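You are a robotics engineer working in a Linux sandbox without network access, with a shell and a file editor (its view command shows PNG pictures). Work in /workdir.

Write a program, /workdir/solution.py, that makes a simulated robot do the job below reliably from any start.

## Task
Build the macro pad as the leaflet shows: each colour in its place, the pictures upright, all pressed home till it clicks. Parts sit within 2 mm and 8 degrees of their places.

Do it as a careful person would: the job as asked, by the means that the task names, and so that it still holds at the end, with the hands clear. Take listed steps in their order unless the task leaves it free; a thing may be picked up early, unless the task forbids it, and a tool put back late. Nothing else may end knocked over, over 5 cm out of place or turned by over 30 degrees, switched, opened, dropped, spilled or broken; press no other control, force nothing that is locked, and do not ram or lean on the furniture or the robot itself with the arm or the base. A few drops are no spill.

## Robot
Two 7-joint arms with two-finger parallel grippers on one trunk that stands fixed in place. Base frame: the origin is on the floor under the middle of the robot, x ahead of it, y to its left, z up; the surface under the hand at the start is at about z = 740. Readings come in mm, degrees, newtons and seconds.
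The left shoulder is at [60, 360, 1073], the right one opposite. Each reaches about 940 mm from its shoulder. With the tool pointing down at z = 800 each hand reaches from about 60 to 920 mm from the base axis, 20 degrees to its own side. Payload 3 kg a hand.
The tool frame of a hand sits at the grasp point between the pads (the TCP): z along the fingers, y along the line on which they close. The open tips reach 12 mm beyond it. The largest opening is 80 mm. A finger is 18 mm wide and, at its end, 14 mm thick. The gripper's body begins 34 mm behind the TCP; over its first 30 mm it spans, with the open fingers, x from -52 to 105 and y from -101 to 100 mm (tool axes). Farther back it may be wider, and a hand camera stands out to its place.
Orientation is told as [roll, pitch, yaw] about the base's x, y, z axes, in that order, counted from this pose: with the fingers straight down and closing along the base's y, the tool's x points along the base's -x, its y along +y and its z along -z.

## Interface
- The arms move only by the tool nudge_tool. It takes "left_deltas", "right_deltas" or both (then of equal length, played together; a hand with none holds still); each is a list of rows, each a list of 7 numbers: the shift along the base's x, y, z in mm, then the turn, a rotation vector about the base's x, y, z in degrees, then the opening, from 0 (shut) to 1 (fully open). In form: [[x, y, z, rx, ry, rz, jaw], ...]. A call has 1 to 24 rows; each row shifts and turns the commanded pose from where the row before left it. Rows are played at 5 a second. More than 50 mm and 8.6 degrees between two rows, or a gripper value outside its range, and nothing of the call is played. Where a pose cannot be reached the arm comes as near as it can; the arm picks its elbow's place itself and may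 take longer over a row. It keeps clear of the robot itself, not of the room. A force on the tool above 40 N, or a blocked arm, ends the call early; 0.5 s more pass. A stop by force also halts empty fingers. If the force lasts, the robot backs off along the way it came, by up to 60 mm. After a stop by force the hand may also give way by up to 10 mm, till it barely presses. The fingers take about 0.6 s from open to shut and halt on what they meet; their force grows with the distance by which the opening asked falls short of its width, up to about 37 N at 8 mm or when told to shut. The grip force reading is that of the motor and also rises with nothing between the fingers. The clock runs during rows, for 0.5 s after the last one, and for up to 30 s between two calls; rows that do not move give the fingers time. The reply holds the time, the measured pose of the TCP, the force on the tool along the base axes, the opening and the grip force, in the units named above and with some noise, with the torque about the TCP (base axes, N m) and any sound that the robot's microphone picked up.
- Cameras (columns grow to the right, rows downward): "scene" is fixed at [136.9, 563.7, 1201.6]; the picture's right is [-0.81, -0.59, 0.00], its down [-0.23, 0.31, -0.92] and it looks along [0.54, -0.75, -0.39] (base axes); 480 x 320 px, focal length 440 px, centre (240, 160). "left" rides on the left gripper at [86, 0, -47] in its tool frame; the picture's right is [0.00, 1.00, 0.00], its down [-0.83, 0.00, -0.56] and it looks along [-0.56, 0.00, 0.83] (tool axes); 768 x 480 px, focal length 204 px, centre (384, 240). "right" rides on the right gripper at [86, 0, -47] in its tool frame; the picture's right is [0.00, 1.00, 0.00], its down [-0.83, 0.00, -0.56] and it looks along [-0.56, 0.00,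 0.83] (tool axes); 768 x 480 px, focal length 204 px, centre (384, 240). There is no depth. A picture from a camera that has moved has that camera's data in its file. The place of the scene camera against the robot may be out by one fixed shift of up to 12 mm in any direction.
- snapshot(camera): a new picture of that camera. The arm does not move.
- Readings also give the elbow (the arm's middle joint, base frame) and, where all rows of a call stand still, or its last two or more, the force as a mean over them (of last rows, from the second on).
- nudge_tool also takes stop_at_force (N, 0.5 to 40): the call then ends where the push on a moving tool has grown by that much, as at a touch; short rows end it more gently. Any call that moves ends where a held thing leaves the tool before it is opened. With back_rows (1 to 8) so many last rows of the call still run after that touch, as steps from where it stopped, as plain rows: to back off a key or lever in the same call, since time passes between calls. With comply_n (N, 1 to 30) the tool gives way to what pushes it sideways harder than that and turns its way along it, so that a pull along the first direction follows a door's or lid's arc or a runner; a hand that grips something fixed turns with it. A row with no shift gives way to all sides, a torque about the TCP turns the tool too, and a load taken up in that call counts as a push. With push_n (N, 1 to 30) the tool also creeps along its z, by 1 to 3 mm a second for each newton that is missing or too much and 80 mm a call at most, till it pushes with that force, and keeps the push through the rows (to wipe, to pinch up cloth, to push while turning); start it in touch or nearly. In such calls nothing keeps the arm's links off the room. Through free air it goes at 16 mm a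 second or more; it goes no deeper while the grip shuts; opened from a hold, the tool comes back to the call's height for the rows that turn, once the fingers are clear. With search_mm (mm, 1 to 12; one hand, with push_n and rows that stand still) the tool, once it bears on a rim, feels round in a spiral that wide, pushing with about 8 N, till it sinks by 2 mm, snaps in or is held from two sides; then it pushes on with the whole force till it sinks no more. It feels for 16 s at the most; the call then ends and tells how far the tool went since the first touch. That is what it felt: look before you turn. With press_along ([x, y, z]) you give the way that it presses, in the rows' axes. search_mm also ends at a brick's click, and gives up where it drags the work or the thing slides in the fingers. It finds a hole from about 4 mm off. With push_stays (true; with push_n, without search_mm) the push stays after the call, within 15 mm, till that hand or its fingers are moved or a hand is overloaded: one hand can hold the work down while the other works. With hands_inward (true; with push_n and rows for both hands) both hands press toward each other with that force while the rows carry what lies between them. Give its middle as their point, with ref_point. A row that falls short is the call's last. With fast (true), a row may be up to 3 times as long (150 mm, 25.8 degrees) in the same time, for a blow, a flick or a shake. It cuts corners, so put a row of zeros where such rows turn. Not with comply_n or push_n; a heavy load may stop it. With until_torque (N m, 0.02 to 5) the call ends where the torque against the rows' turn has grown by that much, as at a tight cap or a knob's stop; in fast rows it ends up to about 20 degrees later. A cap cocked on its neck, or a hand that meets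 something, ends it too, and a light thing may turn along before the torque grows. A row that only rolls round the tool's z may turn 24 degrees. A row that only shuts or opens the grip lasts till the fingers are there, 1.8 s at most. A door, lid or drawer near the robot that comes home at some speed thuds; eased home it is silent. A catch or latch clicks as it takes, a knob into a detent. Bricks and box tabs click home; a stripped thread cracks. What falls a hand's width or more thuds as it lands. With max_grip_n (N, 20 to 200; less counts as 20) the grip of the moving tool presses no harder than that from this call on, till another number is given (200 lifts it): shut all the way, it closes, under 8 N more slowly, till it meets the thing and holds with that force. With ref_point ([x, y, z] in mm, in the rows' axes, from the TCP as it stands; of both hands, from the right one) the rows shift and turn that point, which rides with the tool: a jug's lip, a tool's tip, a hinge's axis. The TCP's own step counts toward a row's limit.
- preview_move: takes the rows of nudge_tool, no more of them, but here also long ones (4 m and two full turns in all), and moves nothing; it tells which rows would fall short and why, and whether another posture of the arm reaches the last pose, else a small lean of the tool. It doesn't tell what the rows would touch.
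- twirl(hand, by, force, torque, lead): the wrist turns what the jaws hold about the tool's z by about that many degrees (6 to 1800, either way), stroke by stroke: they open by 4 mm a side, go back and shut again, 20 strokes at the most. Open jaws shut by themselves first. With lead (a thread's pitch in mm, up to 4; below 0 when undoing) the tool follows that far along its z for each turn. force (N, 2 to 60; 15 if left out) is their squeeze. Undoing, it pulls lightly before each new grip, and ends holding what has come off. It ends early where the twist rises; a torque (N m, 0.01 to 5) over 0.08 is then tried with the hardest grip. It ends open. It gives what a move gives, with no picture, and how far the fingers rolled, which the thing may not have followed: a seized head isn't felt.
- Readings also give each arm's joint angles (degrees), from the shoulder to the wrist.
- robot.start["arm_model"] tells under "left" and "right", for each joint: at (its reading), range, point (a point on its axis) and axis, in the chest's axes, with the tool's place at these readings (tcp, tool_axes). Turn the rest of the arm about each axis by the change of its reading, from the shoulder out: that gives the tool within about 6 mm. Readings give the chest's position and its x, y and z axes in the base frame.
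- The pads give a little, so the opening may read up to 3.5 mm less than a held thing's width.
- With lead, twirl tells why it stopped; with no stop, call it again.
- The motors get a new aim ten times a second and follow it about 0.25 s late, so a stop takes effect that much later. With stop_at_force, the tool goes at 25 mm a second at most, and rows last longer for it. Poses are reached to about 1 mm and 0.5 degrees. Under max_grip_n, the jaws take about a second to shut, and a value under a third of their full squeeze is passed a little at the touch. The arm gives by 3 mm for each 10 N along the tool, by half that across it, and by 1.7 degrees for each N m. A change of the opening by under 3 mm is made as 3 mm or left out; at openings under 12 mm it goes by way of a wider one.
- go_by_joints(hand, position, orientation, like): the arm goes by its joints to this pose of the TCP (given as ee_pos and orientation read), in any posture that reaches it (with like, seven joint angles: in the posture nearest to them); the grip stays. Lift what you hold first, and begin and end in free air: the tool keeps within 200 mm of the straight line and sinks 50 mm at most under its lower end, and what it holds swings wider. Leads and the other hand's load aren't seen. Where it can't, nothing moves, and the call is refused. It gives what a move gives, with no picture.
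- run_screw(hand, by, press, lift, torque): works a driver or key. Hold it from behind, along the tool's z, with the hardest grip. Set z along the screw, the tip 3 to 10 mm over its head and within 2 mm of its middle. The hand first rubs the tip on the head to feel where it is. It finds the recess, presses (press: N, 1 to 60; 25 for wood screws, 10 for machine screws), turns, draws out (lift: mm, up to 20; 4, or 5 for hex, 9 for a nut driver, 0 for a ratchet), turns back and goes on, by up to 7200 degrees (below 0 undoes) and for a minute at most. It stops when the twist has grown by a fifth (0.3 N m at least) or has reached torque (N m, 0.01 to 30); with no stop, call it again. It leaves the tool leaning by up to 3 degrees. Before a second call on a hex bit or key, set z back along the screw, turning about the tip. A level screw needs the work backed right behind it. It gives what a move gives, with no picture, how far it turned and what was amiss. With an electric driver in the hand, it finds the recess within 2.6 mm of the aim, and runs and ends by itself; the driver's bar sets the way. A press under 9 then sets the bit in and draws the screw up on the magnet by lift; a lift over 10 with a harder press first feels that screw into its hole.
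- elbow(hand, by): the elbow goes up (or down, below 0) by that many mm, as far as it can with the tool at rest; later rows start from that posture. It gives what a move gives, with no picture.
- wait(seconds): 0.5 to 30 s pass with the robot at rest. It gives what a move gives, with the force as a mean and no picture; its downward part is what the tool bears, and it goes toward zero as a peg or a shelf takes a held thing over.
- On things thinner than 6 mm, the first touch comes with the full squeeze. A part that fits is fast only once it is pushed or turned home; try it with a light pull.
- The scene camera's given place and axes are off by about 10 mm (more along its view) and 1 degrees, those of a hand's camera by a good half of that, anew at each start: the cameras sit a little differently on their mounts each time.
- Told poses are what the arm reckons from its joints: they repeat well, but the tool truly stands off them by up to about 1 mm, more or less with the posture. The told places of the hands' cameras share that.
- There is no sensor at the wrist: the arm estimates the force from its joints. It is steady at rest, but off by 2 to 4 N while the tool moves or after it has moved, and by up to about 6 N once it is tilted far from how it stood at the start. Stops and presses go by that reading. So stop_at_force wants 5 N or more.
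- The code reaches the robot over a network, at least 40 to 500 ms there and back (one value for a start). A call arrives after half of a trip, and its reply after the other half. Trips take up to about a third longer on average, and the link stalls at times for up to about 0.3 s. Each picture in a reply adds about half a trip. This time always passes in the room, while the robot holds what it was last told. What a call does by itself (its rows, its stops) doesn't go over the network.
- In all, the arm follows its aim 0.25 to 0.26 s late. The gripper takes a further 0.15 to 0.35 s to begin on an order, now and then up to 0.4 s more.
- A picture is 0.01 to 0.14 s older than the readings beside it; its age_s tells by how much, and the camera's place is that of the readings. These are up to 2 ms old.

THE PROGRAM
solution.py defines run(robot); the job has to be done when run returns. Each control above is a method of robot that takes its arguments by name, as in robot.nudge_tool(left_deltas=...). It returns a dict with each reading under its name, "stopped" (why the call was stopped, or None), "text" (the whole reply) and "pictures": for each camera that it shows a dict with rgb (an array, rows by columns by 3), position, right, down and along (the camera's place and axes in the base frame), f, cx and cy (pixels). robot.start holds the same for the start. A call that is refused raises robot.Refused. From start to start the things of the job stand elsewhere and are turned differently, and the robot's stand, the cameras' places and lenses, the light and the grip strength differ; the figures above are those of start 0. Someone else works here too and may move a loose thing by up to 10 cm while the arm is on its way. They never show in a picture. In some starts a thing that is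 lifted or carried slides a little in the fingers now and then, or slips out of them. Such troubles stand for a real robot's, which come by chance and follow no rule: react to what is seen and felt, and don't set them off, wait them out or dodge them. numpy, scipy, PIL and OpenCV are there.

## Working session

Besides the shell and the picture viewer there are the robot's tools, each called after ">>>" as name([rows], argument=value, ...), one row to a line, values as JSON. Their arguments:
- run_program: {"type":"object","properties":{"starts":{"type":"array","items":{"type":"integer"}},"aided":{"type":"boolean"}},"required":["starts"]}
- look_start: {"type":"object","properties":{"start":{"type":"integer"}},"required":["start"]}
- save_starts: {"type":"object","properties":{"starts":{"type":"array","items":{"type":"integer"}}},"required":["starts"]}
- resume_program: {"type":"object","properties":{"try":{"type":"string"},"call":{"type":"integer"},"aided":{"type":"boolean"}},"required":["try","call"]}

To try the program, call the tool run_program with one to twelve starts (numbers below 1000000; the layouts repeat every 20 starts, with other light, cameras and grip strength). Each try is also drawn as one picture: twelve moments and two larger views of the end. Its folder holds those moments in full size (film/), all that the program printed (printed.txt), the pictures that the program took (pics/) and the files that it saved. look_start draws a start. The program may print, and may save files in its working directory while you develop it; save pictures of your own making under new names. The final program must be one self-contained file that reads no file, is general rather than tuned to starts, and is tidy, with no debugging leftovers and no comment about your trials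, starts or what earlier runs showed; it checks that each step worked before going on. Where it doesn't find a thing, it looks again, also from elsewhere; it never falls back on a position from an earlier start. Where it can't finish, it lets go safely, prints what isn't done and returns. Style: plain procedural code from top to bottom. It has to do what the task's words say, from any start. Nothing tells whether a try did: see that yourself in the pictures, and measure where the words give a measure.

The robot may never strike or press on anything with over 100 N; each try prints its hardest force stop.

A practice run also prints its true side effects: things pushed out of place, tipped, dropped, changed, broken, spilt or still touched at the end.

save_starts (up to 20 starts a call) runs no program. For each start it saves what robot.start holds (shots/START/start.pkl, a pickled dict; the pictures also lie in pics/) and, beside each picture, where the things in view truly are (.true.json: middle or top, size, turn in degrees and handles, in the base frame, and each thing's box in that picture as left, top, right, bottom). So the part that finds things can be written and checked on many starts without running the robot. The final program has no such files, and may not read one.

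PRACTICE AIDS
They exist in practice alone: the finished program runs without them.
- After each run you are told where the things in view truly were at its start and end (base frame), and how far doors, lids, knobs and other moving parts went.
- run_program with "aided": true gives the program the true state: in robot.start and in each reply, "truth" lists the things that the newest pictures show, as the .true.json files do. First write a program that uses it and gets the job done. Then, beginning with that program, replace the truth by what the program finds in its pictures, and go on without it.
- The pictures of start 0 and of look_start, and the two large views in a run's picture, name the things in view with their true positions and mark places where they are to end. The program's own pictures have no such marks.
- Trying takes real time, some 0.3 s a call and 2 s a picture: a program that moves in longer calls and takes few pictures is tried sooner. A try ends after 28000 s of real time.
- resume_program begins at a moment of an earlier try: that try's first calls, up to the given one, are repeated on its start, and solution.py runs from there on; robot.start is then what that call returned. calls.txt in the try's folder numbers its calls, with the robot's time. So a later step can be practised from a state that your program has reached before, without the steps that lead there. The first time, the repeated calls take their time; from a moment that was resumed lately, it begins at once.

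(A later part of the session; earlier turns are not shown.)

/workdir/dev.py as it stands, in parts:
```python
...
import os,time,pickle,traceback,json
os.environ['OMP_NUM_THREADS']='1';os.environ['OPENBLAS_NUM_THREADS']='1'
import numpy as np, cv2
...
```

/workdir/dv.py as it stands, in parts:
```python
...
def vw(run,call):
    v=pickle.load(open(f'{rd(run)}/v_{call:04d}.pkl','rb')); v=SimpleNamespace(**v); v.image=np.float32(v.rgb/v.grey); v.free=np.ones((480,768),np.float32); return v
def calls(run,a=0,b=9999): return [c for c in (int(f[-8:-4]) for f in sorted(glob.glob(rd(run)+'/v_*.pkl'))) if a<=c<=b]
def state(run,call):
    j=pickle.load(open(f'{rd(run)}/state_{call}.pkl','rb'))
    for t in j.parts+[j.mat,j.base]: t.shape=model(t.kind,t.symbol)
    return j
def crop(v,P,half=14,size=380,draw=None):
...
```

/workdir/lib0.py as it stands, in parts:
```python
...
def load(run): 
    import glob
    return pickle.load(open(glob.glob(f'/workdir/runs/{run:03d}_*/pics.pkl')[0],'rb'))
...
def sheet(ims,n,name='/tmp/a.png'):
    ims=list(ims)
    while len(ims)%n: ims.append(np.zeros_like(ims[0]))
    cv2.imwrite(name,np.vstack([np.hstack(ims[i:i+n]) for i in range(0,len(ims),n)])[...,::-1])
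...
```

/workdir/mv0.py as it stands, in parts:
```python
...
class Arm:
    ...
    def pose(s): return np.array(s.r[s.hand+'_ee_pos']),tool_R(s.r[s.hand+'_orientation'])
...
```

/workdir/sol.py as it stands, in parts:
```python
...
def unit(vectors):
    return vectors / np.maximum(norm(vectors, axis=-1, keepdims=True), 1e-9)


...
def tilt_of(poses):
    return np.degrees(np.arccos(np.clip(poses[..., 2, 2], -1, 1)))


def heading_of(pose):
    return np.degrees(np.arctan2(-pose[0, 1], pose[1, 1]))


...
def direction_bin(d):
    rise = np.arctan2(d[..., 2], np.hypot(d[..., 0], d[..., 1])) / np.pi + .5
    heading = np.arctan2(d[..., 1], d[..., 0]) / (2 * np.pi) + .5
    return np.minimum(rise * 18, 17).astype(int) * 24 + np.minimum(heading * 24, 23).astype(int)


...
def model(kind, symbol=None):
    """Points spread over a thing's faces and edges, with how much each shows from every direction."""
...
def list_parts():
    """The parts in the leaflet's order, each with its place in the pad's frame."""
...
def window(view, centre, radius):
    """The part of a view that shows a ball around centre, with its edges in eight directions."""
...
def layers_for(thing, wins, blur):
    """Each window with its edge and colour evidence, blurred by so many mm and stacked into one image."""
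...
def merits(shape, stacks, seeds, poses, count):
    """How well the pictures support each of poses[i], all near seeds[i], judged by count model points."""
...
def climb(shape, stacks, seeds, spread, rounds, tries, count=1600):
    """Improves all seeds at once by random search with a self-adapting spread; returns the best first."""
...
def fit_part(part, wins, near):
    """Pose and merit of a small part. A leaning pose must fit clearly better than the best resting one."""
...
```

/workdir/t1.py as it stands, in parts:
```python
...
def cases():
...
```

```bash
cd /workdir && ./L
```

```text
 137   266 install ==== circuit board (cpu 4, pics 0)
 141   276 examine True circuit board [552.9 214.3 763.3] h-90.1 t0 on_place False off  | err [-0.1 -0.7 -0.3] yaw -90.0 tilt 0
 141   276 handle circuit board left rpy[ -0.  -0. -90.] at[552.9 214.3 770.9] jaw68 cost-3.6 DIRECT spin0 d3.6 dodge0
 145   281 locate_pad True [579.7  19.2 760. ] h-90.0 t0 | err [-0.3 -0.8  0. ] yaw -90.0 tilt 0
 151   294 take True w57.0
 152   294 in_hand shift [ 0.8  0.  -0.9] turn [-0.  -0.3  0. ]
 155   302 let_go [580.1  19.  772.7] h-89.9 t180 w57.0 F[ 0.6 -0.5  1.7]
 156   302    STOP stopped in row 1 (left hand): the force on the tool passed its limit at 40 N (the readings are from after the stop); the commanded pose is now the mea [ 0.5 -1.6 -0.8] [57
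 163   311 examine True circuit board [580.2  19.7 765.8] h-90.3 t0 on_place True off [-0.4  0.6  0.2] | err [ 0.2 -0.3  0.2] yaw -90.0 tilt 0
 172   327 press True Fmax 11.3
 172   327 install ==== switch plate (cpu 6, pics 7)
 176   331 examine True switch plate [650.9 214.5 763.3] h-90.1 t0 on_place False off  | err [-0.1 -0.5  1.6] yaw -90.0 tilt 0
 176   331 handle switch plate left rpy[ -0.  -0. -90.] at[650.9 214.5 770. ] jaw68 cost-3.3 DIRECT spin0 d3.3 dodge0
 180   336 locate_pad True [580.   19.5 760. ] h-90.3 t0 | err [-0.  -0.5  0. ] yaw -90.0 tilt 0
 186   348 take True w57.7
 187   348 in_hand shift [ 0.2  0.  -0.4] turn [ 0.  -0.2  0. ]
 190   357 let_go [579.9  19.6 778.8] h-90.3 t180 w57.7 F[ 0.  -1.  -0.2]
 198   366 examine True switch plate [580.   19.8 771.7] h-90.2 t0 on_place True off [-0.3  0.1  0.9] | err [ 0.  -0.2  2. ] yaw -90.0 tilt 0
 207   380     heard: snap [ 3.3 -2.8 19.7] [579.9  19.2 783.2]
 210   387 press True Fmax 19.7
 210   387 install ==== red switch (cpu 8, pics 14)
 214   392 examine True red switch [ 533.5 -107.4  756.9] h102.9 t0 on_place False off  | err [-0.5 -0.4 -0.1] yaw 13.0 tilt 0
 214   392 handle red switch left rpy[ -0.  -0. -77.] at[ 533.5 -107.4  768.1] jaw25 cost-2.2 DIRECT spin0 d2.3 dodge0
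 220   403 take True w14.5
 224   408 locate_pad True [579.7  19.7 760. ] h-90.2 t0 | err [-0.3 -0.3  0. ] yaw -90.0 tilt 0
 224   408 in_hand shift [-3.5  0.  -0.3] turn [-0.  -4.4  0. ]
 227   416 let_go [595.5  65.4 784.1] h-90.2 t180 w14.5 F[ 1.8 -2.1  0.3]
 235   425 locate_pad True [579.9  19.8 760. ] h-90.2 t0 | err [-0.1 -0.2  0. ] yaw -90.0 tilt 0
 235   425 examine True red switch [595.1  65.8 773.3] h89.9 t0 on_place True off [0.  0.1 1.3] | err [ 0.1 -0.2  0.3] yaw 0.0 tilt 0
 241   435     heard: snap [-1.4  0.5 11.7] [595.   66.2 793.7]
 244   441 press True Fmax 11.7
 244   441 install ==== green switch (cpu 11, pics 20)
 249   450 examine True green switch [ 673.  -206.6  759.7] h0.0 t0 on_place False off  | err [ 0.  -0.6 -0.3] yaw -90.0 tilt 0
 249   450 handle green switch right rpy[-0. -0.  0.] at[ 673.  -206.6  772.2] jaw25 cost-1.0 DIRECT spin90 d1 dodge0
 255   462 take False w24.8
 259   466 examine True green switch [ 672.3 -206.9  759.3] h0.0 t0 on_place False off  | err [ 0.3 -0.9 -0.7] yaw -90.0 tilt 0
 259   466 handle green switch right rpy[ -0.  -0. 180.] at[ 672.3 -206.9  771.8] jaw25 cost-1.0 DIRECT spin270 d1 dodge0
 266   482 take True w14.3
 270   487 locate_pad True [580.7  19.6 760. ] h-90.2 t0 | err [ 0.7 -0.4  0. ] yaw -90.0 tilt 0
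 270   487 in_hand shift [-6.1  0.   3.2] turn [-0.   0.3  0. ]
 273   495 let_go [564.7  65.8 785.2] h179.9 t180 w14.3 F[ 0.2 -2.7  3.6]
 281   505 locate_pad True [580.4  19.6 760. ] h-90.2 t0 | err [ 0.4 -0.4  0. ] yaw -90.0 tilt 0
 281   505 examine True green switch [565.2  65.7 772.1] h88.8 t0 on_place True off [-0.  -0.4  0.1] | err [ 0.2 -0.3 -0.9] yaw -92.0 tilt 0
 287   515     heard: snap [ 1.3 -0.9 11.1] [565.4  65.7 793.2]
 290   521 press True Fmax 11.1
 290   521 install ==== blue switch (cpu 14, pics 28)
 294   525 examine True blue switch [ 697.1 -241.3  755.7] h41.6 t0 on_place False off  | err [ 0.1 -0.3 -1.3] yaw -48.0 tilt 0
 294   525 handle blue switch right rpy[  0.   0. 132.] at[ 697.1 -241.3  766.9] jaw25 cost-1.8 DIRECT spin180 d2.3 dodge0
 300   536 take True w14.5
 304   542 locate_pad True [580.4  19.6 760. ] h-90.3 t0 | err [ 0.4 -0.4  0. ] yaw -90.0 tilt 0
 304   542 in_hand shift [-3.5  0.   0.6] turn [ 0. -6.  0.]
 307   550 let_go [595.2   5.8 783.8] h89.4 t180 w14.5 F[ 0.2 -2.1  0.1]
 315   559 locate_pad True [580.3  19.6 760. ] h-90.4 t0 | err [ 0.3 -0.4  0. ] yaw -90.0 tilt 0
 315   559 examine True blue switch [595.2   5.9 772.2] h89.8 t0 on_place True off [-0.4 -0.1  0.2] | err [ 0.2 -0.1 -0.8] yaw -90.0 tilt 0
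 321   569     heard: snap [3.4 1.3 9.9] [594.9   5.3 793.1]
 324   575 press True Fmax 9.9
 324   575 install ==== purple switch (cpu 16, pics 34)
 328   581 examine True purple switch [ 729.1 -184.5  748.3] h-5.5 t0 on_place False off  | err [ 0.1 -0.5 -0.7] yaw -95.0 tilt 0
 328   581 handle purple switch right rpy[-0.  0. -5.] at[ 729.1 -184.5  759.5] jaw25 cost-2.2 DIRECT spin90 d2.3 dodge0
 334   592 take True w14.5
 338   597 locate_pad True [580.4  19.8 760. ] h-90.2 t0 | err [ 0.4 -0.2  0. ] yaw -90.0 tilt 0
 338   597 in_hand shift [-6.   0.   3.6] turn [ 0.  -1.6  0. ]
 341   604 let_go [565.3   5.6 783.2] h-0.1 t180 w14.5 F[ 0.2 -0.1  0.5]
 349   614 locate_pad True [580.5  19.6 760. ] h-90.2 t0 | err [ 0.5 -0.4  0. ] yaw -90.0 tilt 0
 349   614 examine True purple switch [565.5   5.5 772.3] h-0.2 t0 on_place True off [0.1 0.1 0.3] | err [ 0.5 -0.5 -0.7] yaw -90.0 tilt 0
 355   624     heard: snap [0.7 0.1 9.3] [565.4   5.7 793.1]
 358   629 press True Fmax 9.7
 358   629 install ==== yellow switch (cpu 19, pics 40)
 362   635 examine True yellow switch [649.5  54.7 756.3] h97.1 t0 on_place False off  | err [ 0.5 -0.3 -0.7] yaw 98.0 tilt 0
 362   635 handle yellow switch right rpy[-0.  0. 97.] at[649.5  54.7 767.5] jaw25 cost-1.9 DIRECT spin180 d2.3 dodge0
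 368   646 take True w14.5
 372   650 locate_pad True [580.3  19.8 760. ] h-90.4 t0 | err [ 0.3 -0.2  0. ] yaw -90.0 tilt 0
 372   650 in_hand shift [-5.6 -0.   3.3] turn [-0.  -2.5 -0. ]
 375   658 let_go [595.6  35.9 784.7] h89.7 t180 w14.5 F[-2.5 -1.1  2.2]
 383   668 locate_pad True [580.   19.4 760. ] h-90.2 t0 | err [ 0.  -0.6  0. ] yaw -90.0 tilt 0
 383   668 examine True yellow switch [595.1  35.4 772.8] h91.4 t0 on_place True off [-0.  -0.   0.8] | err [ 0.1 -0.6 -0.2] yaw 91.0 tilt 0
 389   678     heard: snap [-0.5 -1.8  9.1] [595.   35.  793.3]
 392   684 press True Fmax 9.1
 392   684 install ==== white switch (cpu 21, pics 46)
 396   689 examine True white switch [ 519.1 -232.5  756.8] h30.7 t0 on_place False off  | err [ 0.1 -0.5 -0.2] yaw 121.0 tilt 0
 396   689 handle white switch right rpy[ -0.  -0. 121.] at[ 519.1 -232.5  766.3] jaw25 cost-3.7 DIRECT spin180 d4 dodge0.5
 402   700 take True w14.5
 406   706 locate_pad True [580.5  19.8 760. ] h-90.2 t0 | err [ 0.5 -0.2  0. ] yaw -90.0 tilt 0
 406   706 in_hand shift [-4.9 -0.   2.8] turn [-0.  -5.1 -0. ]
 409   711    STOP stopped in row 9 (right hand): the force on the tool changed by as much as was asked; the commanded pose now lies on the row's line, as far along as t [ 0.1 -2.5 -0.3] [56
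 409   714 let_go [565.3  35.8 783.7] h89.6 t180 w14.5 F[ 0.1 -2.5 -0.3]
 417   723 locate_pad True [580.4  19.5 760. ] h-90.1 t0 | err [ 0.4 -0.5  0. ] yaw -90.0 tilt 0
 417   723 examine True white switch [565.   35.5 773.2] h89.1 t0 on_place True off [ 0.  -0.4  1.2] | err [-0.  -0.5  0.2] yaw 90.0 tilt 0
 423   733     heard: snap [1.2 0.1 9.5] [565.   35.1 793.3]
 426   739 press True Fmax 9.5
 426   739 install ==== orange play keycap (cpu 23, pics 52)
 430   744 examine True orange play keycap [ 544.  -147.1  752.7] h-0.6 t0 on_place False off  | err [ 0.  -0.1 -0.3] yaw 0.0 tilt 0
 430   744 handle orange play keycap right rpy[ -0.   0. 179.] at[ 544.  -147.1  762.2] jaw28 cost1.0 DIRECT spin180 d0 dodge0
 436   757 take True w17.2
 440   763 locate_pad True [580.   19.3 760. ] h-90.4 t0 | err [ 0.  -0.7  0. ] yaw -90.0 tilt 0
 440   763 in_hand shift [-2.6 -0.   0.4] turn [ 0.   3.9 -0. ]
 443   771 let_go [595.5  64.9 791.7] h90.0 t180 w17.2 F[-1.7  0.2  0.7]
 451   781 locate_pad True [580.   19.3 760. ] h-90.3 t0 | err [ 0.  -0.7  0. ] yaw -90.0 tilt 0
 451   781 examine True orange play keycap [595.8  65.6 782.8] h-90.5 t0 on_place True off [-0.3  0.5  0.3] | err [ 0.8 -0.4 -0.2] yaw -90.0 tilt 0
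 459   795     heard: snap [ 1.6 -0.7 14.8] [595.1  64.9 799.9]
 462   801 press True Fmax 14.8
 462   801 install ==== red microphone keycap (cpu 29, pics 58)
 466   806 examine True red microphone keycap [ 477.  -193.1  744.7] h83.2 t0 on_place False off  | err [ 0.  -0.1 -0.3] yaw 84.0 tilt 0
 466   806 handle red microphone keycap right rpy[  0.   0. 173.] at[ 477.  -193.1  754.2] jaw28 cost1.9 DIRECT spin90 d0 dodge0
 472   818 take True w17.2
 477   827 locate_pad True [580.4  19.7 760. ] h-90.2 t0 | err [ 0.4 -0.3  0. ] yaw -90.0 tilt 0
 477   827 in_hand shift [-5.4  0.   3. ] turn [ 0.  -0.5 -0. ]
 480   834 let_go [565.1  65.9 793. ] h-0.1 t180 w17.2 F[-0.3 -0.2 -0.8]
 488   843 locate_pad True [580.3  19.7 760. ] h-90.3 t0 | err [ 0.3 -0.3  0. ] yaw -90.0 tilt 0
 488   843 examine True red microphone keycap [565.4  65.8 782.6] h-90.4 t0 on_place True off [-0.  -0.1  0.1] | err [ 0.4 -0.2 -0.4] yaw -90.0 tilt 0
 496   856     heard: snap [ 2.4 -0.7 14.8] [565.1  65.7 799.8]
 499   862 press True Fmax 14.8
 499   862 install ==== white bell keycap (cpu 32, pics 64)
 503   868 examine True white bell keycap [503.9 -49.3 750.2] h-24.2 t180 on_place False off  | err [-0.1 -0.3 -2.8] yaw 156.0 tilt 0
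 503   868 handle white bell keycap right rpy[ -0. -18.  66.] at[502.4 -52.6 764.1] jaw28 cost22.5 ASIDE pitch48
 509   880 take True w17.5
 512   889 let_go [399.6  10.7 758.1] h91.4 t132 w17.5 F[-0.6 -1.6  0.7]
 519   898 examine True white bell keycap [399.7  21.6 744.6] h91.8 t180 on_place False off  | err [ 0.7 -0.4 -0.4] yaw -179.0 tilt 180
 519   898 handle white bell keycap right rpy[  0. -18.   2.] at[396.8  21.5 756.1] jaw28 cost21.0 ASIDE pitch48
 525   913 take True w17.7
 529   924 let_go [399.8   9.9 756.5] h91.9 t132 w17.7 F[-0.2 -1.3  1.2]
 536   933 examine True white bell keycap [399.7   2.7 748.2] h1.3 t112 on_place False off  | err [ 0.7 -0.3 -0.8] yaw -89.0 tilt 110
 536   933 handle white bell keycap right rpy[  0. -12.  91.] at[399.7   3.3 756.9] jaw28 cost8.5 ASIDE pitch9
 542   944 take True w17.7
 545   951 let_go [400.2   3.  756.8] h91.8 t171 w17.7 F[ 0.6 -1.6  0.4]
 552   960 examine True white bell keycap [400.5  -0.2 747.8] h1.3 t92 on_place False off  | err [ 0.5 -0.2 -1.2] yaw -88.0 tilt 92
 552   960 handle white bell keycap right rpy[  0. -24.  91.] at[400.5  -1.5 756.6] jaw28 cost7.0 ASIDE pitch42
 558   971 take True w17.7
 562   982 let_go [392.1   1.  756.2] h171.4 t138 w17.7 F[ 1.1 -1.2  2.1]
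 570   996 examine True white bell keycap [394.4   0.5 745.2] h173.4 t0 on_place False off  | err [ 0.4 -0.5  0.2] yaw 174.0 tilt 0
 570   996 handle white bell keycap right rpy[ 0. -0. -7.] at[394.4   0.5 753.7] jaw28 cost0.1 DIRECT spin180 d1 dodge0
 576  1009 take True w17.2
 580  1016 locate_pad True [580.3  19.4 760. ] h-90.3 t0 | err [ 0.3 -0.6  0. ] yaw -90.0 tilt 0
 580  1016 in_hand shift [-3.4  0.   2.3] turn [-0.   1.4  0. ]
 583  1023 let_go [595.8   5.5 791.8] h89.6 t180 w17.2 F[-2.1 -0.6  1.5]
 591  1032 locate_pad True [580.2  19.6 760. ] h-90.3 t0 | err [ 0.2 -0.4  0. ] yaw -90.0 tilt 0
 591  1032 examine True white bell keycap [595.6   5.6 783.1] h-89.9 t0 on_place True off [-0.1  0.5  0.6] | err [ 0.6 -0.4  0.1] yaw -90.0 tilt 0
 599  1045     heard: snap [ 3.1  1.8 15. ] [593.9   5.7 799.8]
 602  1051 press True Fmax 15.0
 602  1051 install ==== black flash keycap (cpu 43, pics 78)
 606  1058 examine True black flash keycap [481.7  47.8 744.5] h124.5 t0 on_place False off  | err [ 0.7 -0.2 -0.5] yaw -56.0 tilt 0
 618  1070 read_flash True [481.7  47.8 744.5] h-55.5 t0 | err [ 0.7 -0.2 -0.5] yaw -56.0 tilt 0
 622  1075 examine True black flash keycap [481.4  47.8 744.7] h-55.8 t0 on_place False off  | err [ 0.4 -0.2 -0.3] yaw -56.0 tilt 0
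 622  1075 handle black flash keycap right rpy[0. 0. 0.] at[481.4  47.8 754.2] jaw35 cost54.7 ASIDE pitch0
 628  1087 take True w23.5
 631  1095 let_go [400.    0.3 755.4] h-28.4 t180 w23.5 F[ 0.  -1.9  0.1]
 638  1104 examine True black flash keycap [400.2   0.3 744.7] h-85.4 t0 on_place False off  | err [ 0.2 -0.7 -0.3] yaw -85.0 tilt 0
 638  1104 handle black flash keycap right rpy[-0. -0.  5.] at[400.2   0.3 754.2] jaw28 cost0.1 DIRECT spin90 d0 dodge0
 644  1115 take True w17.2
 648  1120 locate_pad True [580.3  19.5 760. ] h-90.3 t0 | err [ 0.3 -0.5  0. ] yaw -90.0 tilt 0
 648  1120 in_hand shift [-5.2 -0.   1.7] turn [-0.  -3.4  0. ]
 651  1127 let_go [566.    6.  792.6] h-0.2 t180 w17.2 F[-0.5 -1.1  0.2]
 659  1136 locate_pad True [580.2  19.6 760. ] h-90.3 t0 | err [ 0.2 -0.4  0. ] yaw -90.0 tilt 0
 659  1136 examine True black flash keycap [565.4   5.9 782.5] h-91.0 t0 on_place True off [-0.2  0.3 -0. ] | err [ 0.4 -0.1 -0.5] yaw -90.0 tilt 0
 667  1150     heard: snap [ 1.3  0.4 14.9] [563.8   5.  799.9]
 670  1156 press True Fmax 14.9
 670  1156 install ==== teal camera keycap (cpu 50, pics 94)
 674  1160 examine True teal camera keycap [506.4 -12.3 753.1] h-131.1 t0 on_place False off  | err [ 0.4 -0.3  0.1] yaw -131.0 tilt 0
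 674  1160 handle teal camera keycap right rpy[-0.  0. 49.] at[506.4 -12.3 761.6] jaw28 cost-0.5 DIRECT spin180 d1 dodge0
 680  1172 take True w17.5
 684  1177 locate_pad True [579.9  19.4 760. ] h-90.3 t0 | err [-0.1 -0.6  0. ] yaw -90.0 tilt 0
 684  1177 in_hand shift [-2.7  0.   2. ] turn [-0.   1.4  0. ]
 687  1185 let_go [595.   35.8 790.6] h89.5 t180 w17.5 F[-0.7 -1.3  2. ]
 695  1194 locate_pad True [579.9  19.5 760. ] h-90.2 t0 | err [-0.1 -0.5  0. ] yaw -90.0 tilt 0
 695  1194 examine True teal camera keycap [595.   35.6 783. ] h-90.2 t0 on_place True off [-0.2  0.   0.5] | err [ 0.  -0.4 -0. ] yaw -90.0 tilt 0
 703  1208     heard: snap [ 1.7 -1.7 17.1] [595.1  35.6 799.8]
 706  1214 press True Fmax 17.1
 706  1214 install ==== pink heart keycap (cpu 55, pics 100)
 710  1220 examine True pink heart keycap [ 499.1 -148.2  753.2] h82.2 t0 on_place False off  | err [ 0.1 -0.2  0.2] yaw 83.0 tilt 0
 710  1220 handle pink heart keycap right rpy[ -0.   0. 172.] at[ 499.1 -148.2  761.7] jaw28 cost-0.6 ASIDE pitch0
 716  1232 take True w17.2
 720  1243 let_go [430.4  -0.4 754.2] h9.2 t180 w17.2 F[-0.8 -0.6  0.2]
 727  1253 examine True pink heart keycap [430.8  -0.4 744.8] h-81.2 t0 on_place False off  | err [-0.2 -0.4 -0.2] yaw -80.0 tilt 0
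 727  1253 handle pink heart keycap right rpy[-0. -0. 99.] at[430.8  -0.4 753.3] jaw28 cost-0.9 DIRECT spin180 d1 dodge1.4
 733  1264 take True w17.2
 737  1269 locate_pad True [580.4  19.5 760. ] h-90.2 t0 | err [ 0.4 -0.5  0. ] yaw -90.0 tilt 0
 737  1269 in_hand shift [-1.3 -0.   1. ] turn [0.  3.5 0. ]
 740  1274    STOP stopped in row 8 (right hand): the force on the tool changed by as much as was asked; the commanded pose now lies on the row's line, as far along as t [-1.4 -1.1  0.9] [56
 745  1287 let_go [429.8   0.4 753.6] h89.0 t180 w17.2 F[-1.3 -1.5  1.8]
 752  1296 examine True pink heart keycap [430.2  -0.1 744.8] h-92.2 t0 on_place False off  | err [ 0.2 -0.1 -0.2] yaw -91.0 tilt 0
 752  1296 handle pink heart keycap right rpy[ 0. -0. 88.] at[430.2  -0.1 754.3] jaw28 cost0.0 DIRECT spin180 d0 dodge1.4
 758  1307 take True w17.2
 762  1312 locate_pad True [580.5  19.3 760. ] h-90.2 t0 | err [ 0.5 -0.7  0. ] yaw -90.0 tilt 0
 762  1312 in_hand shift [-3.1  0.   1.8] turn [0.  4.8 0. ]
 765  1317    STOP stopped in row 8 (right hand): the force on the tool changed by as much as was asked; the commanded pose now lies on the row's line, as far along as t [-0.1 -0.4 -1.1] [56
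 770  1330 let_go [429.4  -0.5 755.4] h89.1 t180 w17.2 F[-0.3 -0.1  0.9]
 777  1339 examine True pink heart keycap [429.6   0.1 744.5] h-92.5 t0 on_place False off  | err [ 0.6  0.1 -0.5] yaw -92.0 tilt 0
 777  1339 handle pink heart keycap right rpy[ 0.  0. 87.] at[429.6   0.1 754. ] jaw28 cost0.0 DIRECT spin180 d0 dodge1.4
 783  1351 take True w17.2
 787  1355 locate_pad True [580.5  19.4 760. ] h-90.2 t0 | err [ 0.5 -0.6  0. ] yaw -90.0 tilt 0
 787  1355 in_hand shift [-2.2 -0.   1.1] turn [-0.   4.1 -0. ]
 790  1363 let_go [563.7  36.  793.8] h89.5 t180 w17.2 F[-0.9 -0.8  4.4]
 798  1372 locate_pad True [580.4  19.  760. ] h-90.3 t0 | err [ 0.4 -1.   0. ] yaw -90.0 tilt 0
 798  1372 examine True pink heart keycap [561.9  35.7 781. ] h91.9 t180 on_place False off [-0.7 -3.6 -1.5] | err [ 0.9 -0.3 -4. ] yaw -91.0 tilt 13
 798  1372 handle pink heart keycap right rpy[  0.  48. 120.] at[558.7  41.2 794.5] jaw31 cost80.4 ASIDE pitch-21
 804  1388 take True w17.5
 807  1397 let_go [429.7 -10.6 762.9] h89.4 t159 w17.5 F[-1.3 -1.5  1.2]
 814  1407 examine True pink heart keycap [435.    1.6 745. ] h-100.3 t0 on_place False off  | err [-0.  -0.4  0. ] yaw -99.0 tilt 0
 814  1407 handle pink heart keycap right rpy[-0. -0. 80.] at[435.    1.6 753.5] jaw28 cost-0.9 DIRECT spin180 d1 dodge1.4
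 820  1419 take True w17.2
 824  1424 locate_pad True [580.8  19.6 760. ] h-90.5 t0 | err [ 0.8 -0.4  0. ] yaw -90.0 tilt 0
 824  1424 in_hand shift [-2.4 -0.   1.3] turn [ 0.   3.1 -0. ]
 827  1429    STOP stopped in row 8 (right hand): the force on the tool changed by as much as was asked; the commanded pose now lies on the row's line, as far along as t [-0.4 -0.6  0.3] [56
 832  1442 let_go [430.6   0.  754.8] h89.2 t180 w17.2 F[-1.8 -0.4  0.1]
 839  1450 examine True pink heart keycap [430.9   0.1 744.7] h-91.8 t0 on_place False off  | err [-0.1  0.1 -0.3] yaw -91.0 tilt 0
 839  1450 handle pink heart keycap right rpy[-0.  0. 88.] at[430.9   0.1 754.2] jaw28 cost0.0 DIRECT spin180 d0 dodge1.4
 845  1462 take True w17.2
 849  1467 locate_pad True [580.6  19.7 760. ] h-90.4 t0 | err [ 0.6 -0.3  0. ] yaw -90.0 tilt 0
 849  1467 in_hand shift [-1.3 -0.   0.9] turn [0.  3.2 0. ]
 852  1472    STOP stopped in row 10 (right hand): the force on the tool changed by as much as was asked; the commanded pose now lies on the row's line, as far along as  [-2.3 -1.1  0.4] [56
 857  1485 let_go [430.5  -0.4 755.9] h89.1 t180 w17.2 F[ 0.  -0.2 -0.1]
 864  1494 examine True pink heart keycap [430.7  -0.1 744.7] h-92.3 t0 on_place False off  | err [ 0.7 -0.1 -0.3] yaw -91.0 tilt 0
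 864  1494 handle pink heart keycap right rpy[ 0. -0. 88.] at[430.7  -0.1 754.2] jaw28 cost0.0 DIRECT spin180 d0 dodge1.4
 870  1505 take True w17.2
 874  1510 locate_pad True [580.5  19.6 760. ] h-90.3 t0 | err [ 0.5 -0.4  0. ] yaw -90.0 tilt 0
 874  1510 in_hand shift [-1.8  0.   0.8] turn [-0.  4.  0.]
 877  1515    STOP stopped in row 9 (right hand): the force on the tool changed by as much as was asked; the commanded pose now lies on the row's line, as far along as t [-0.9 -0.3  0.7] [56
 882  1528 let_go [429.4  -0.1 755.4] h89.0 t180 w17.2 F[-0.6 -0.8  1.1]
 889  1537 examine True pink heart keycap [429.6   0.3 744.8] h-92.0 t0 on_place False off  | err [ 0.6  0.3 -0.2] yaw -91.0 tilt 0
 889  1537 handle pink heart keycap right rpy[-0. -0. 88.] at[429.6   0.3 754.3] jaw28 cost0.0 DIRECT spin180 d0 dodge1.4
 895  1548 take True w17.2
 899  1553 locate_pad True [580.7  19.8 760. ] h-90.3 t0 | err [ 0.7 -0.2  0. ] yaw -90.0 tilt 0
 899  1553 in_hand shift [-1.1  0.   1. ] turn [-0.   4.5 -0. ]
 902  1558    STOP stopped in row 9 (right hand): the force on the tool changed by as much as was asked; the commanded pose now lies on the row's line, as far along as t [-1.3 -1.2  1. ] [56
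 907  1571 let_go [430.    0.4 756.4] h89.4 t180 w17.2 F[-0.5 -1.7  0.7]
 914  1579 examine True pink heart keycap [430.3   0.1 744.9] h-91.1 t0 on_place False off  | err [ 0.3  0.1 -0.1] yaw -90.0 tilt 0
 914  1579 handle pink heart keycap right rpy[ 0. -0. 89.] at[430.3   0.1 753.4] jaw28 cost-1.0 DIRECT spin180 d1 dodge1.4
 920  1591 take True w17.2
 924  1596 locate_pad True [580.6  19.6 760. ] h-90.3 t0 | err [ 0.6 -0.4  0. ] yaw -90.0 tilt 0
 924  1596 in_hand shift [-1.2 -0.   0.9] turn [-0.   4.3  0. ]
 927  1601    STOP stopped in row 8 (right hand): the force on the tool changed by as much as was asked; the commanded pose now lies on the row's line, as far along as t [-0.9 -0.6  0.4] [56
 932  1614 let_go [430.1   0.6 754.2] h88.9 t180 w17.2 F[-1.3  0.1  0.6]
 939  1622 examine True pink heart keycap [430.4   0.1 744.6] h-91.6 t0 on_place False off  | err [ 0.4  0.1 -0.4] yaw -91.0 tilt 0
 939  1622 handle pink heart keycap right rpy[-0. -0. 88.] at[430.4   0.1 754.1] jaw28 cost0.0 DIRECT spin180 d0 dodge1.4
 945  1634 take True w17.2
 949  1638 locate_pad True [580.8  19.7 760. ] h-90.4 t0 | err [ 0.8 -0.3  0. ] yaw -90.0 tilt 0
 949  1638 in_hand shift [-1.6 -0.   0.8] turn [-0.   4.4 -0. ]
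 952  1643    STOP stopped in row 8 (right hand): the force on the tool changed by as much as was asked; the commanded pose now lies on the row's line, as far along as t [-0.3 -0.3  0.5] [56
 957  1656 let_go [430.1   0.2 754.4] h89.1 t180 w17.2 F[-0.3 -0.6  0.9]
 964  1665 examine True pink heart keycap [430.6   0.4 744.9] h-92.0 t0 on_place False off  | err [ 0.6 -0.6 -0.1] yaw -91.0 tilt 0
 964  1665 handle pink heart keycap right rpy[ 0. -0. 88.] at[430.6   0.4 753.4] jaw28 cost-1.0 DIRECT spin180 d1 dodge1.4
 970  1676 take True w17.2
 974  1681 locate_pad True [580.7  19.5 760. ] h-90.4 t0 | err [ 0.7 -0.5  0. ] yaw -90.0 tilt 0
 974  1681 in_hand shift [-1.6 -0.   0.9] turn [-0.   3.1 -0. ]
 977  1686    STOP stopped in row 8 (right hand): the force on the tool changed by as much as was asked; the commanded pose now lies on the row's line, as far along as t [-0.2 -0.9  1.3] [56
 982  1699 let_go [429.3  -0.6 754.1] h89.1 t180 w17.2 F[-0.1 -0.9  0.7]
 989  1708 examine True pink heart keycap [429.5  -0.2 744.8] h-92.0 t0 on_place False off  | err [ 0.5 -0.2 -0.2] yaw -91.0 tilt 0
 989  1708 handle pink heart keycap right rpy[ 0.  0. 88.] at[429.5  -0.2 754.3] jaw28 cost0.0 DIRECT spin180 d0 dodge1.4
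 995  1719 take True w17.2
 999  1724 locate_pad True [580.6  19.7 760. ] h-90.4 t0 | err [ 0.6 -0.3  0. ] yaw -90.0 tilt 0
 999  1724 in_hand shift [-2.   0.   0.7] turn [0.  3.6 0. ]
1002  1729    STOP stopped in row 9 (right hand): the force on the tool changed by as much as was asked; the commanded pose now lies on the row's line, as far along as t [-1.9 -2.3  1. ] [56
1007  1742 let_go [430.3   0.3 755. ] h89.3 t179 w17.2 F[-1.8 -1.8  0.6]
1014  1750 examine True pink heart keycap [430.6   0.5 744.6] h-92.0 t0 on_place False off  | err [ 0.6 -0.5 -0.4] yaw -91.0 tilt 0
1014  1750 handle pink heart keycap right rpy[-0. -0. 88.] at[430.6   0.5 754.1] jaw28 cost0.0 DIRECT spin180 d0 dodge1.4
1020  1762 take True w17.2
1024  1767 locate_pad True [580.6  19.8 760. ] h-90.3 t0 | err [ 0.6 -0.2  0. ] yaw -90.0 tilt 0
1024  1767 in_hand shift [-1.6 -0.   1.1] turn [-0.   4.2 -0. ]
1027  1772    STOP stopped in row 9 (right hand): the force on the tool changed by as much as was asked; the commanded pose now lies on the row's line, as far along as t [-1.4 -0.5  0.9] [56
1032  1785 let_go [429.7  -0.3 755.2] h89.0 t180 w17.2 F[-0.7 -0.4  0.4]
1036  1793 END cpu 94 real 880
```

```bash
cd /workdir && grep -E "STOP" runs/019_start14/log.txt | sed 's/stopped in.*along as t//' | cut -c1-100 | tail -9; python3 - <<'E'
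from dv import *
import sol
j=state('019',499); p=j.parts[10]; print(p.name,p.pose[:3,3])
V=[vw('019',c) for c in calls('019',500,503)]; near=p.pose[:3,3]
wins=[window(v,near,38) for v in V]
for i in range(6):
    T,m=fit_part(p,wins,near); print(T[:3,3],round(tilt_of(T)),round(heading_of(T)),round(m))
fine=layers_for(p,wins,0); s,m=climb(p.shape,fine,p.pose[None],np.array([1,1,1,0,0,5])*.3,10,48); print('prior',s[0][:3,3],m)
sheet([crop(v,near,25,400) for v in V],2)
E
```

```text
 827  1429    STOP  [-0.4 -0.6  0.3] [564.6  36.2 798.4]
 852  1472    STOP stopped in row 10 (right hand): the force on the tool changed by as much as was a
 877  1515    STOP  [-0.9 -0.3  0.7] [563.7  36.1 795.8]
 902  1558    STOP  [-1.3 -1.2  1. ] [564.2  36.6 797.1]
 927  1601    STOP  [-0.9 -0.6  0.4] [564.1  37.  796.8]
 952  1643    STOP  [-0.3 -0.3  0.5] [563.5  34.9 795.2]
 977  1686    STOP  [-0.2 -0.9  1.3] [563.5  36.  795.4]
1002  1729    STOP  [-1.9 -2.3  1. ] [563.9  35.9 796. ]
1027  1772    STOP  [-1.4 -0.5  0.9] [564.   35.8 796.2]
white bell keycap [504.2 -49.5 753. ]
[503.9 -49.3 750.2] 180 -24 687
[503.9 -49.3 750.2] 180 -24 691
[503.9 -49.3 750.2] 180 -24 687
[503.9 -49.3 750.2] 180 -24 692
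[503.9 -49.3 750.2] 180 -24 687
[503.9 -49.3 750.2] 180 -24 687
prior [504.3 -49.3 752.9] [681.2]
```

View /tmp/a.png

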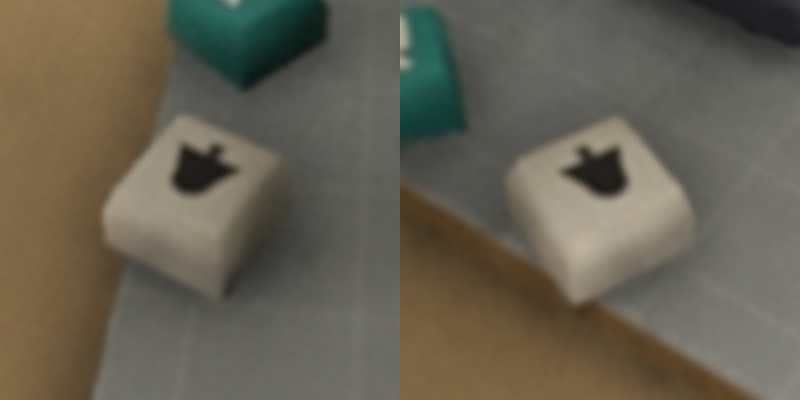

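```bash
cd /workdir && python3 - <<'E'
from dv import *
import sol,time
j=state('019',499); p=j.parts[10]; sh=p.shape
for k in ('cap','switch','knob'):
  s=model(k,'bell' if k=='cap' else None); o=[]
  for el in (65,45,25,-25,-45,-65):
    d=np.array([np.cos(np.radians(el))*.8,np.cos(np.radians(el))*.6,np.sin(np.radians(el))]); b=direction_bin(d)
    w=s.weights[b]; r=unit(np.cross(d,(0,0,1))); u=np.cross(d,r)
    o.append((el,round(w[s.layers>=0].sum()/800),round(cv2.contourArea(cv2.convexHull(np.float32(np.c_[s.corners@r,s.corners@u])))),round(w[s.layers<0].sum()/800)))
  print(k,o)
V=[vw('019',c) for c in calls('019',500,503)]; near=p.pose[:3,3]
wins=[window(v,near,38) for v in V]; T,_=fit_part(p,wins,near)
fine=layers_for(p,wins,0); U=climb(sh,fine,p.pose[None],np.array([1,1,1,0,0,5])*.3,10,48)[0][0]
for X in (U,T):
    o=[]
    for lay in ([*range(8)],[8],[9]):
        st=[]
        for w,s in fine:
            h=w.bins.shape[0]+2; z=np.zeros_like(s)
            for l in lay: z[l*h:(l+1)*h]=s[l*h:(l+1)*h]
            st.append((w,z))
        o.append(round(merits(sh,st,X[None],X[None,None],1600)[0,0]))
    print(sh.colours,o)
E
```

```text
cap [(65, 348, 351, 381), (45, 362, 365, 327), (25, 342, 344, 306), (-25, 347, 344, 402), (-45, 366, 365, 438), (-65, 358, 351, 427)]
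switch [(65, 252, 243, 442), (45, 262, 259, 438), (25, 267, 272, 403), (-25, 261, 272, 397), (-45, 254, 259, 378), (-65, 240, 243, 439)]
knob [(65, 487, 483, 360), (45, 519, 516, 428), (25, 488, 488, 433), (-25, 483, 488, 509), (-45, 515, 516, 528), (-65, 483, 483, 520)]
['black', 'body'] [290, 15, 377]
['black', 'body'] [277, 0, 410]
```

```bash
cd /workdir && ls t*.py; grep -l cases.pkl t*.py; sed -n 1,30p t15.py; python3 - <<'E'
import pickle
C=pickle.load(open('/workdir/dev/cases.pkl','rb')); print(len(C),[type(x) for x in C[0]],C[0][:2],C[0][2] if not hasattr(C[0][2],'shape') else '')
R=pickle.load(open('/workdir/dev/res.pkl','rb')); print(R[0])
E
```

```text
t1.py
t10.py
t11.py
t12.py
t13.py
t14.py
t15.py
t16.py
t17.py
t18.py
t19.py
t2.py
t3.py
t4.py
t5.py
t6.py
t7.py
t8.py
t9.py
t1.py
t15.py
t16.py
t2.py
from t12 import *
C=pickle.load(open('dev/cases.pkl','rb'))
parts=list_parts()[2:]
def one(i):
    s,n,t,vs=C[i]; vs=[SimpleNamespace(**{**vars(v),'image':np.float32(v.image)}) for v in vs[:2]]
    c=np.array(t['centre']); near=c+np.random.default_rng(i).uniform(-9,9,3); near[2]=753
    wins=[window(v,near,38) for v in vs]
    col={k:blob_centres(wins,k,near)[1] for k in {p.colour for p in parts}}
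    top=sorted(col,key=col.get)[::-1]
    true=[p for p in parts if p.name==n][0]
    M={p.name:fit_part(p,wins,near) for p in parts if p.colour in top[:3] or p is true}
    return i,top.index(true.colour),col,M
if __name__=='__main__':
    from multiprocessing import Pool
    with Pool(2) as p: R=p.map(one,range(len(C)))
    pickle.dump(R,open('dev/ident.pkl','wb'))
    D={}
    for i,rank,col,M in R:
        s,n,t,vs=C[i]; e=norm(M[n][0][:3,3]-t['centre']); rival=max((k for k in M if k!=n),key=lambda k:M[k][1]); tc=[p for p in parts if p.name==n][0].colour
        D.setdefault(n,[]).append((rank,col[tc]/max(col.values()),M[n][1],M[n][1]-M[rival][1],M[rival][1]))
        if e>2.2 or abs(tilt_of(M[n][0])-t['tilt'])>6 or M[rival][1]>M[n][1]-30: print(i,s,n,t['tilt'],'err',e.round(1),tilt_of(M[n][0]).round(),round(M[n][1]),rival,round(M[rival][1]),(M[rival][0][:3,3]-t['centre']).round())
    for n,d in D.items(): d=np.array(d); print(n,'rank',d[:,0].max(),'ratio',d[:,1].min().round(2),'merit',d[:,2].min().round(),'margin',d[:,3].min().round(),'rival',d[:,4].max().round())
259 [<class 'int'>, <class 'str'>, <class 'dict'>, <class 'list'>] (22, 'yellow switch') {'name': 'yellow switch', 'centre': [834.0, -36.0, 749.0], 'size': [16.0, 16.0, 18.0], 'yaw': 46.0, 'tilt': 0, 'foot_top_z': [740.0, 758.0]}
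(0, array([[ 7.04479339e-01, -7.09724497e-01,  1.19856225e-08,
         8.34129768e+02],
       [ 7.09724497e-01,  7.04479339e-01, -2.24543469e-08,
        -3.55881141e+01],
       [ 7.49277663e-09,  2.43251133e-08,  1.00000000e+00,
         7.49107185e+02],
       [ 0.00000000e+00,  0.00000000e+00,  0.00000000e+00,
         1.00000000e+00]]), np.float64(481.4545593261719), (np.float64(481.4545593261719), np.float64(480.4835510253906)), 1.0813546180725098)
```

```bash
cd /workdir && cat > t20.py <<'E'
import os,sys
os.environ['OMP_NUM_THREADS']='1';os.environ['OPENBLAS_NUM_THREADS']='1'
from dv import *
import sol
cv2.setNumThreads(1)
C=[c for c in pickle.load(open('dev/cases.pkl','rb')) if 'keycap' in c[1] and (c[2]['tilt']>5 or c[0]%2==0 or 'white' in c[1])]
C=[(s,n,t['centre'],t['tilt'],vs[:2]) for s,n,t,vs in C]
C+=[('019',n,c,t,[vw('019',k) for k in calls('019',a-3,a)]) for n,c,t,a in (('white bell keycap',(504,-49,753),0,503),('white bell keycap',(399,22,745),180,519),('white bell keycap',(399,3,749),110,536),('pink heart keycap',(561,36,785),13,798))]
P={p.name:p for p in list_parts()}
for p in P.values():
    if p.kind=='cap':
        ink=(p.shape.layers>=0)&(p.shape.layers!=8+p.shape.colours.index('body')); p.shape.weights[:,ink]*=float(sys.argv[1])
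old=sol.merits
def one(i):
    s,n,c,t,vs=C[i]; vs=[SimpleNamespace(**{**vars(v),'image':np.float32(v.image)}) for v in vs]; near=np.array(c,float)+(2,1,0)
    wins=[window(v,near,38) for v in vs]; o=[]
    for up in (1,0):
        sol.merits=lambda sh,st,se,po,co: old(sh,st,se,po,co)-1000*((tilt_of(po)<150)!=up)
        T,m=fit_part(P[n],wins,near); o+=[m,tilt_of(T),norm(T[:3,3]-c)]
    return (s,n,t,*np.round(o))
from multiprocessing import Pool
with Pool(2) as p: R=p.map(one,range(len(C)))
D={}
for r in R:
    if r[0]=='019' or r[2]>150 or abs(r[4]-r[2])>8 or r[5]>2: print(str(r).replace('np.float64',''))
    if r[2]<150: D.setdefault(r[1],[]).append(int(r[3]-r[6]))
for n in D: print(n,sorted(D[n])[:6])
E
python3 t20.py 1; python3 t20.py 3
```

```text
(27, 'white bell keycap', 180, (823.0), (150.0), (4.0), (915.0), (180.0), (2.0))
('019', 'white bell keycap', 0, (681.0), (0.0), (0.0), (691.0), (180.0), (3.0))
('019', 'white bell keycap', 180, (730.0), (150.0), (4.0), (878.0), (180.0), (1.0))
('019', 'white bell keycap', 110, (605.0), (112.0), (1.0), (289.0), (180.0), (5.0))
('019', 'pink heart keycap', 13, (563.0), (0.0), (1.0), (597.0), (180.0), (4.0))
pink heart keycap [-34, 85, 111, 118, 119, 128]
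orange play keycap [93, 99, 106, 108, 127, 132]
black flash keycap [3, 92, 105, 110, 132, 143]
white bell keycap [-10, 61, 85, 90, 94, 102]
red microphone keycap [104, 113, 117, 119, 119, 142]
teal camera keycap [103, 175, 175, 183, 183, 192]
(27, 'white bell keycap', 180, (824.0), (150.0), (4.0), (915.0), (180.0), (2.0))
('019', 'white bell keycap', 0, (712.0), (0.0), (0.0), (690.0), (180.0), (3.0))
('019', 'white bell keycap', 180, (730.0), (150.0), (4.0), (878.0), (180.0), (1.0))
('019', 'white bell keycap', 110, (605.0), (112.0), (1.0), (286.0), (180.0), (4.0))
('019', 'pink heart keycap', 13, (621.0), (11.0), (1.0), (596.0), (180.0), (4.0))
pink heart keycap [25, 104, 126, 129, 157, 158]
orange play keycap [145, 150, 162, 162, 163, 190]
black flash keycap [3, 128, 169, 185, 204, 222]
white bell keycap [22, 105, 149, 169, 169, 187]
red microphone keycap [121, 122, 132, 133, 151, 156]
teal camera keycap [169, 253, 254, 255, 280, 280]
```

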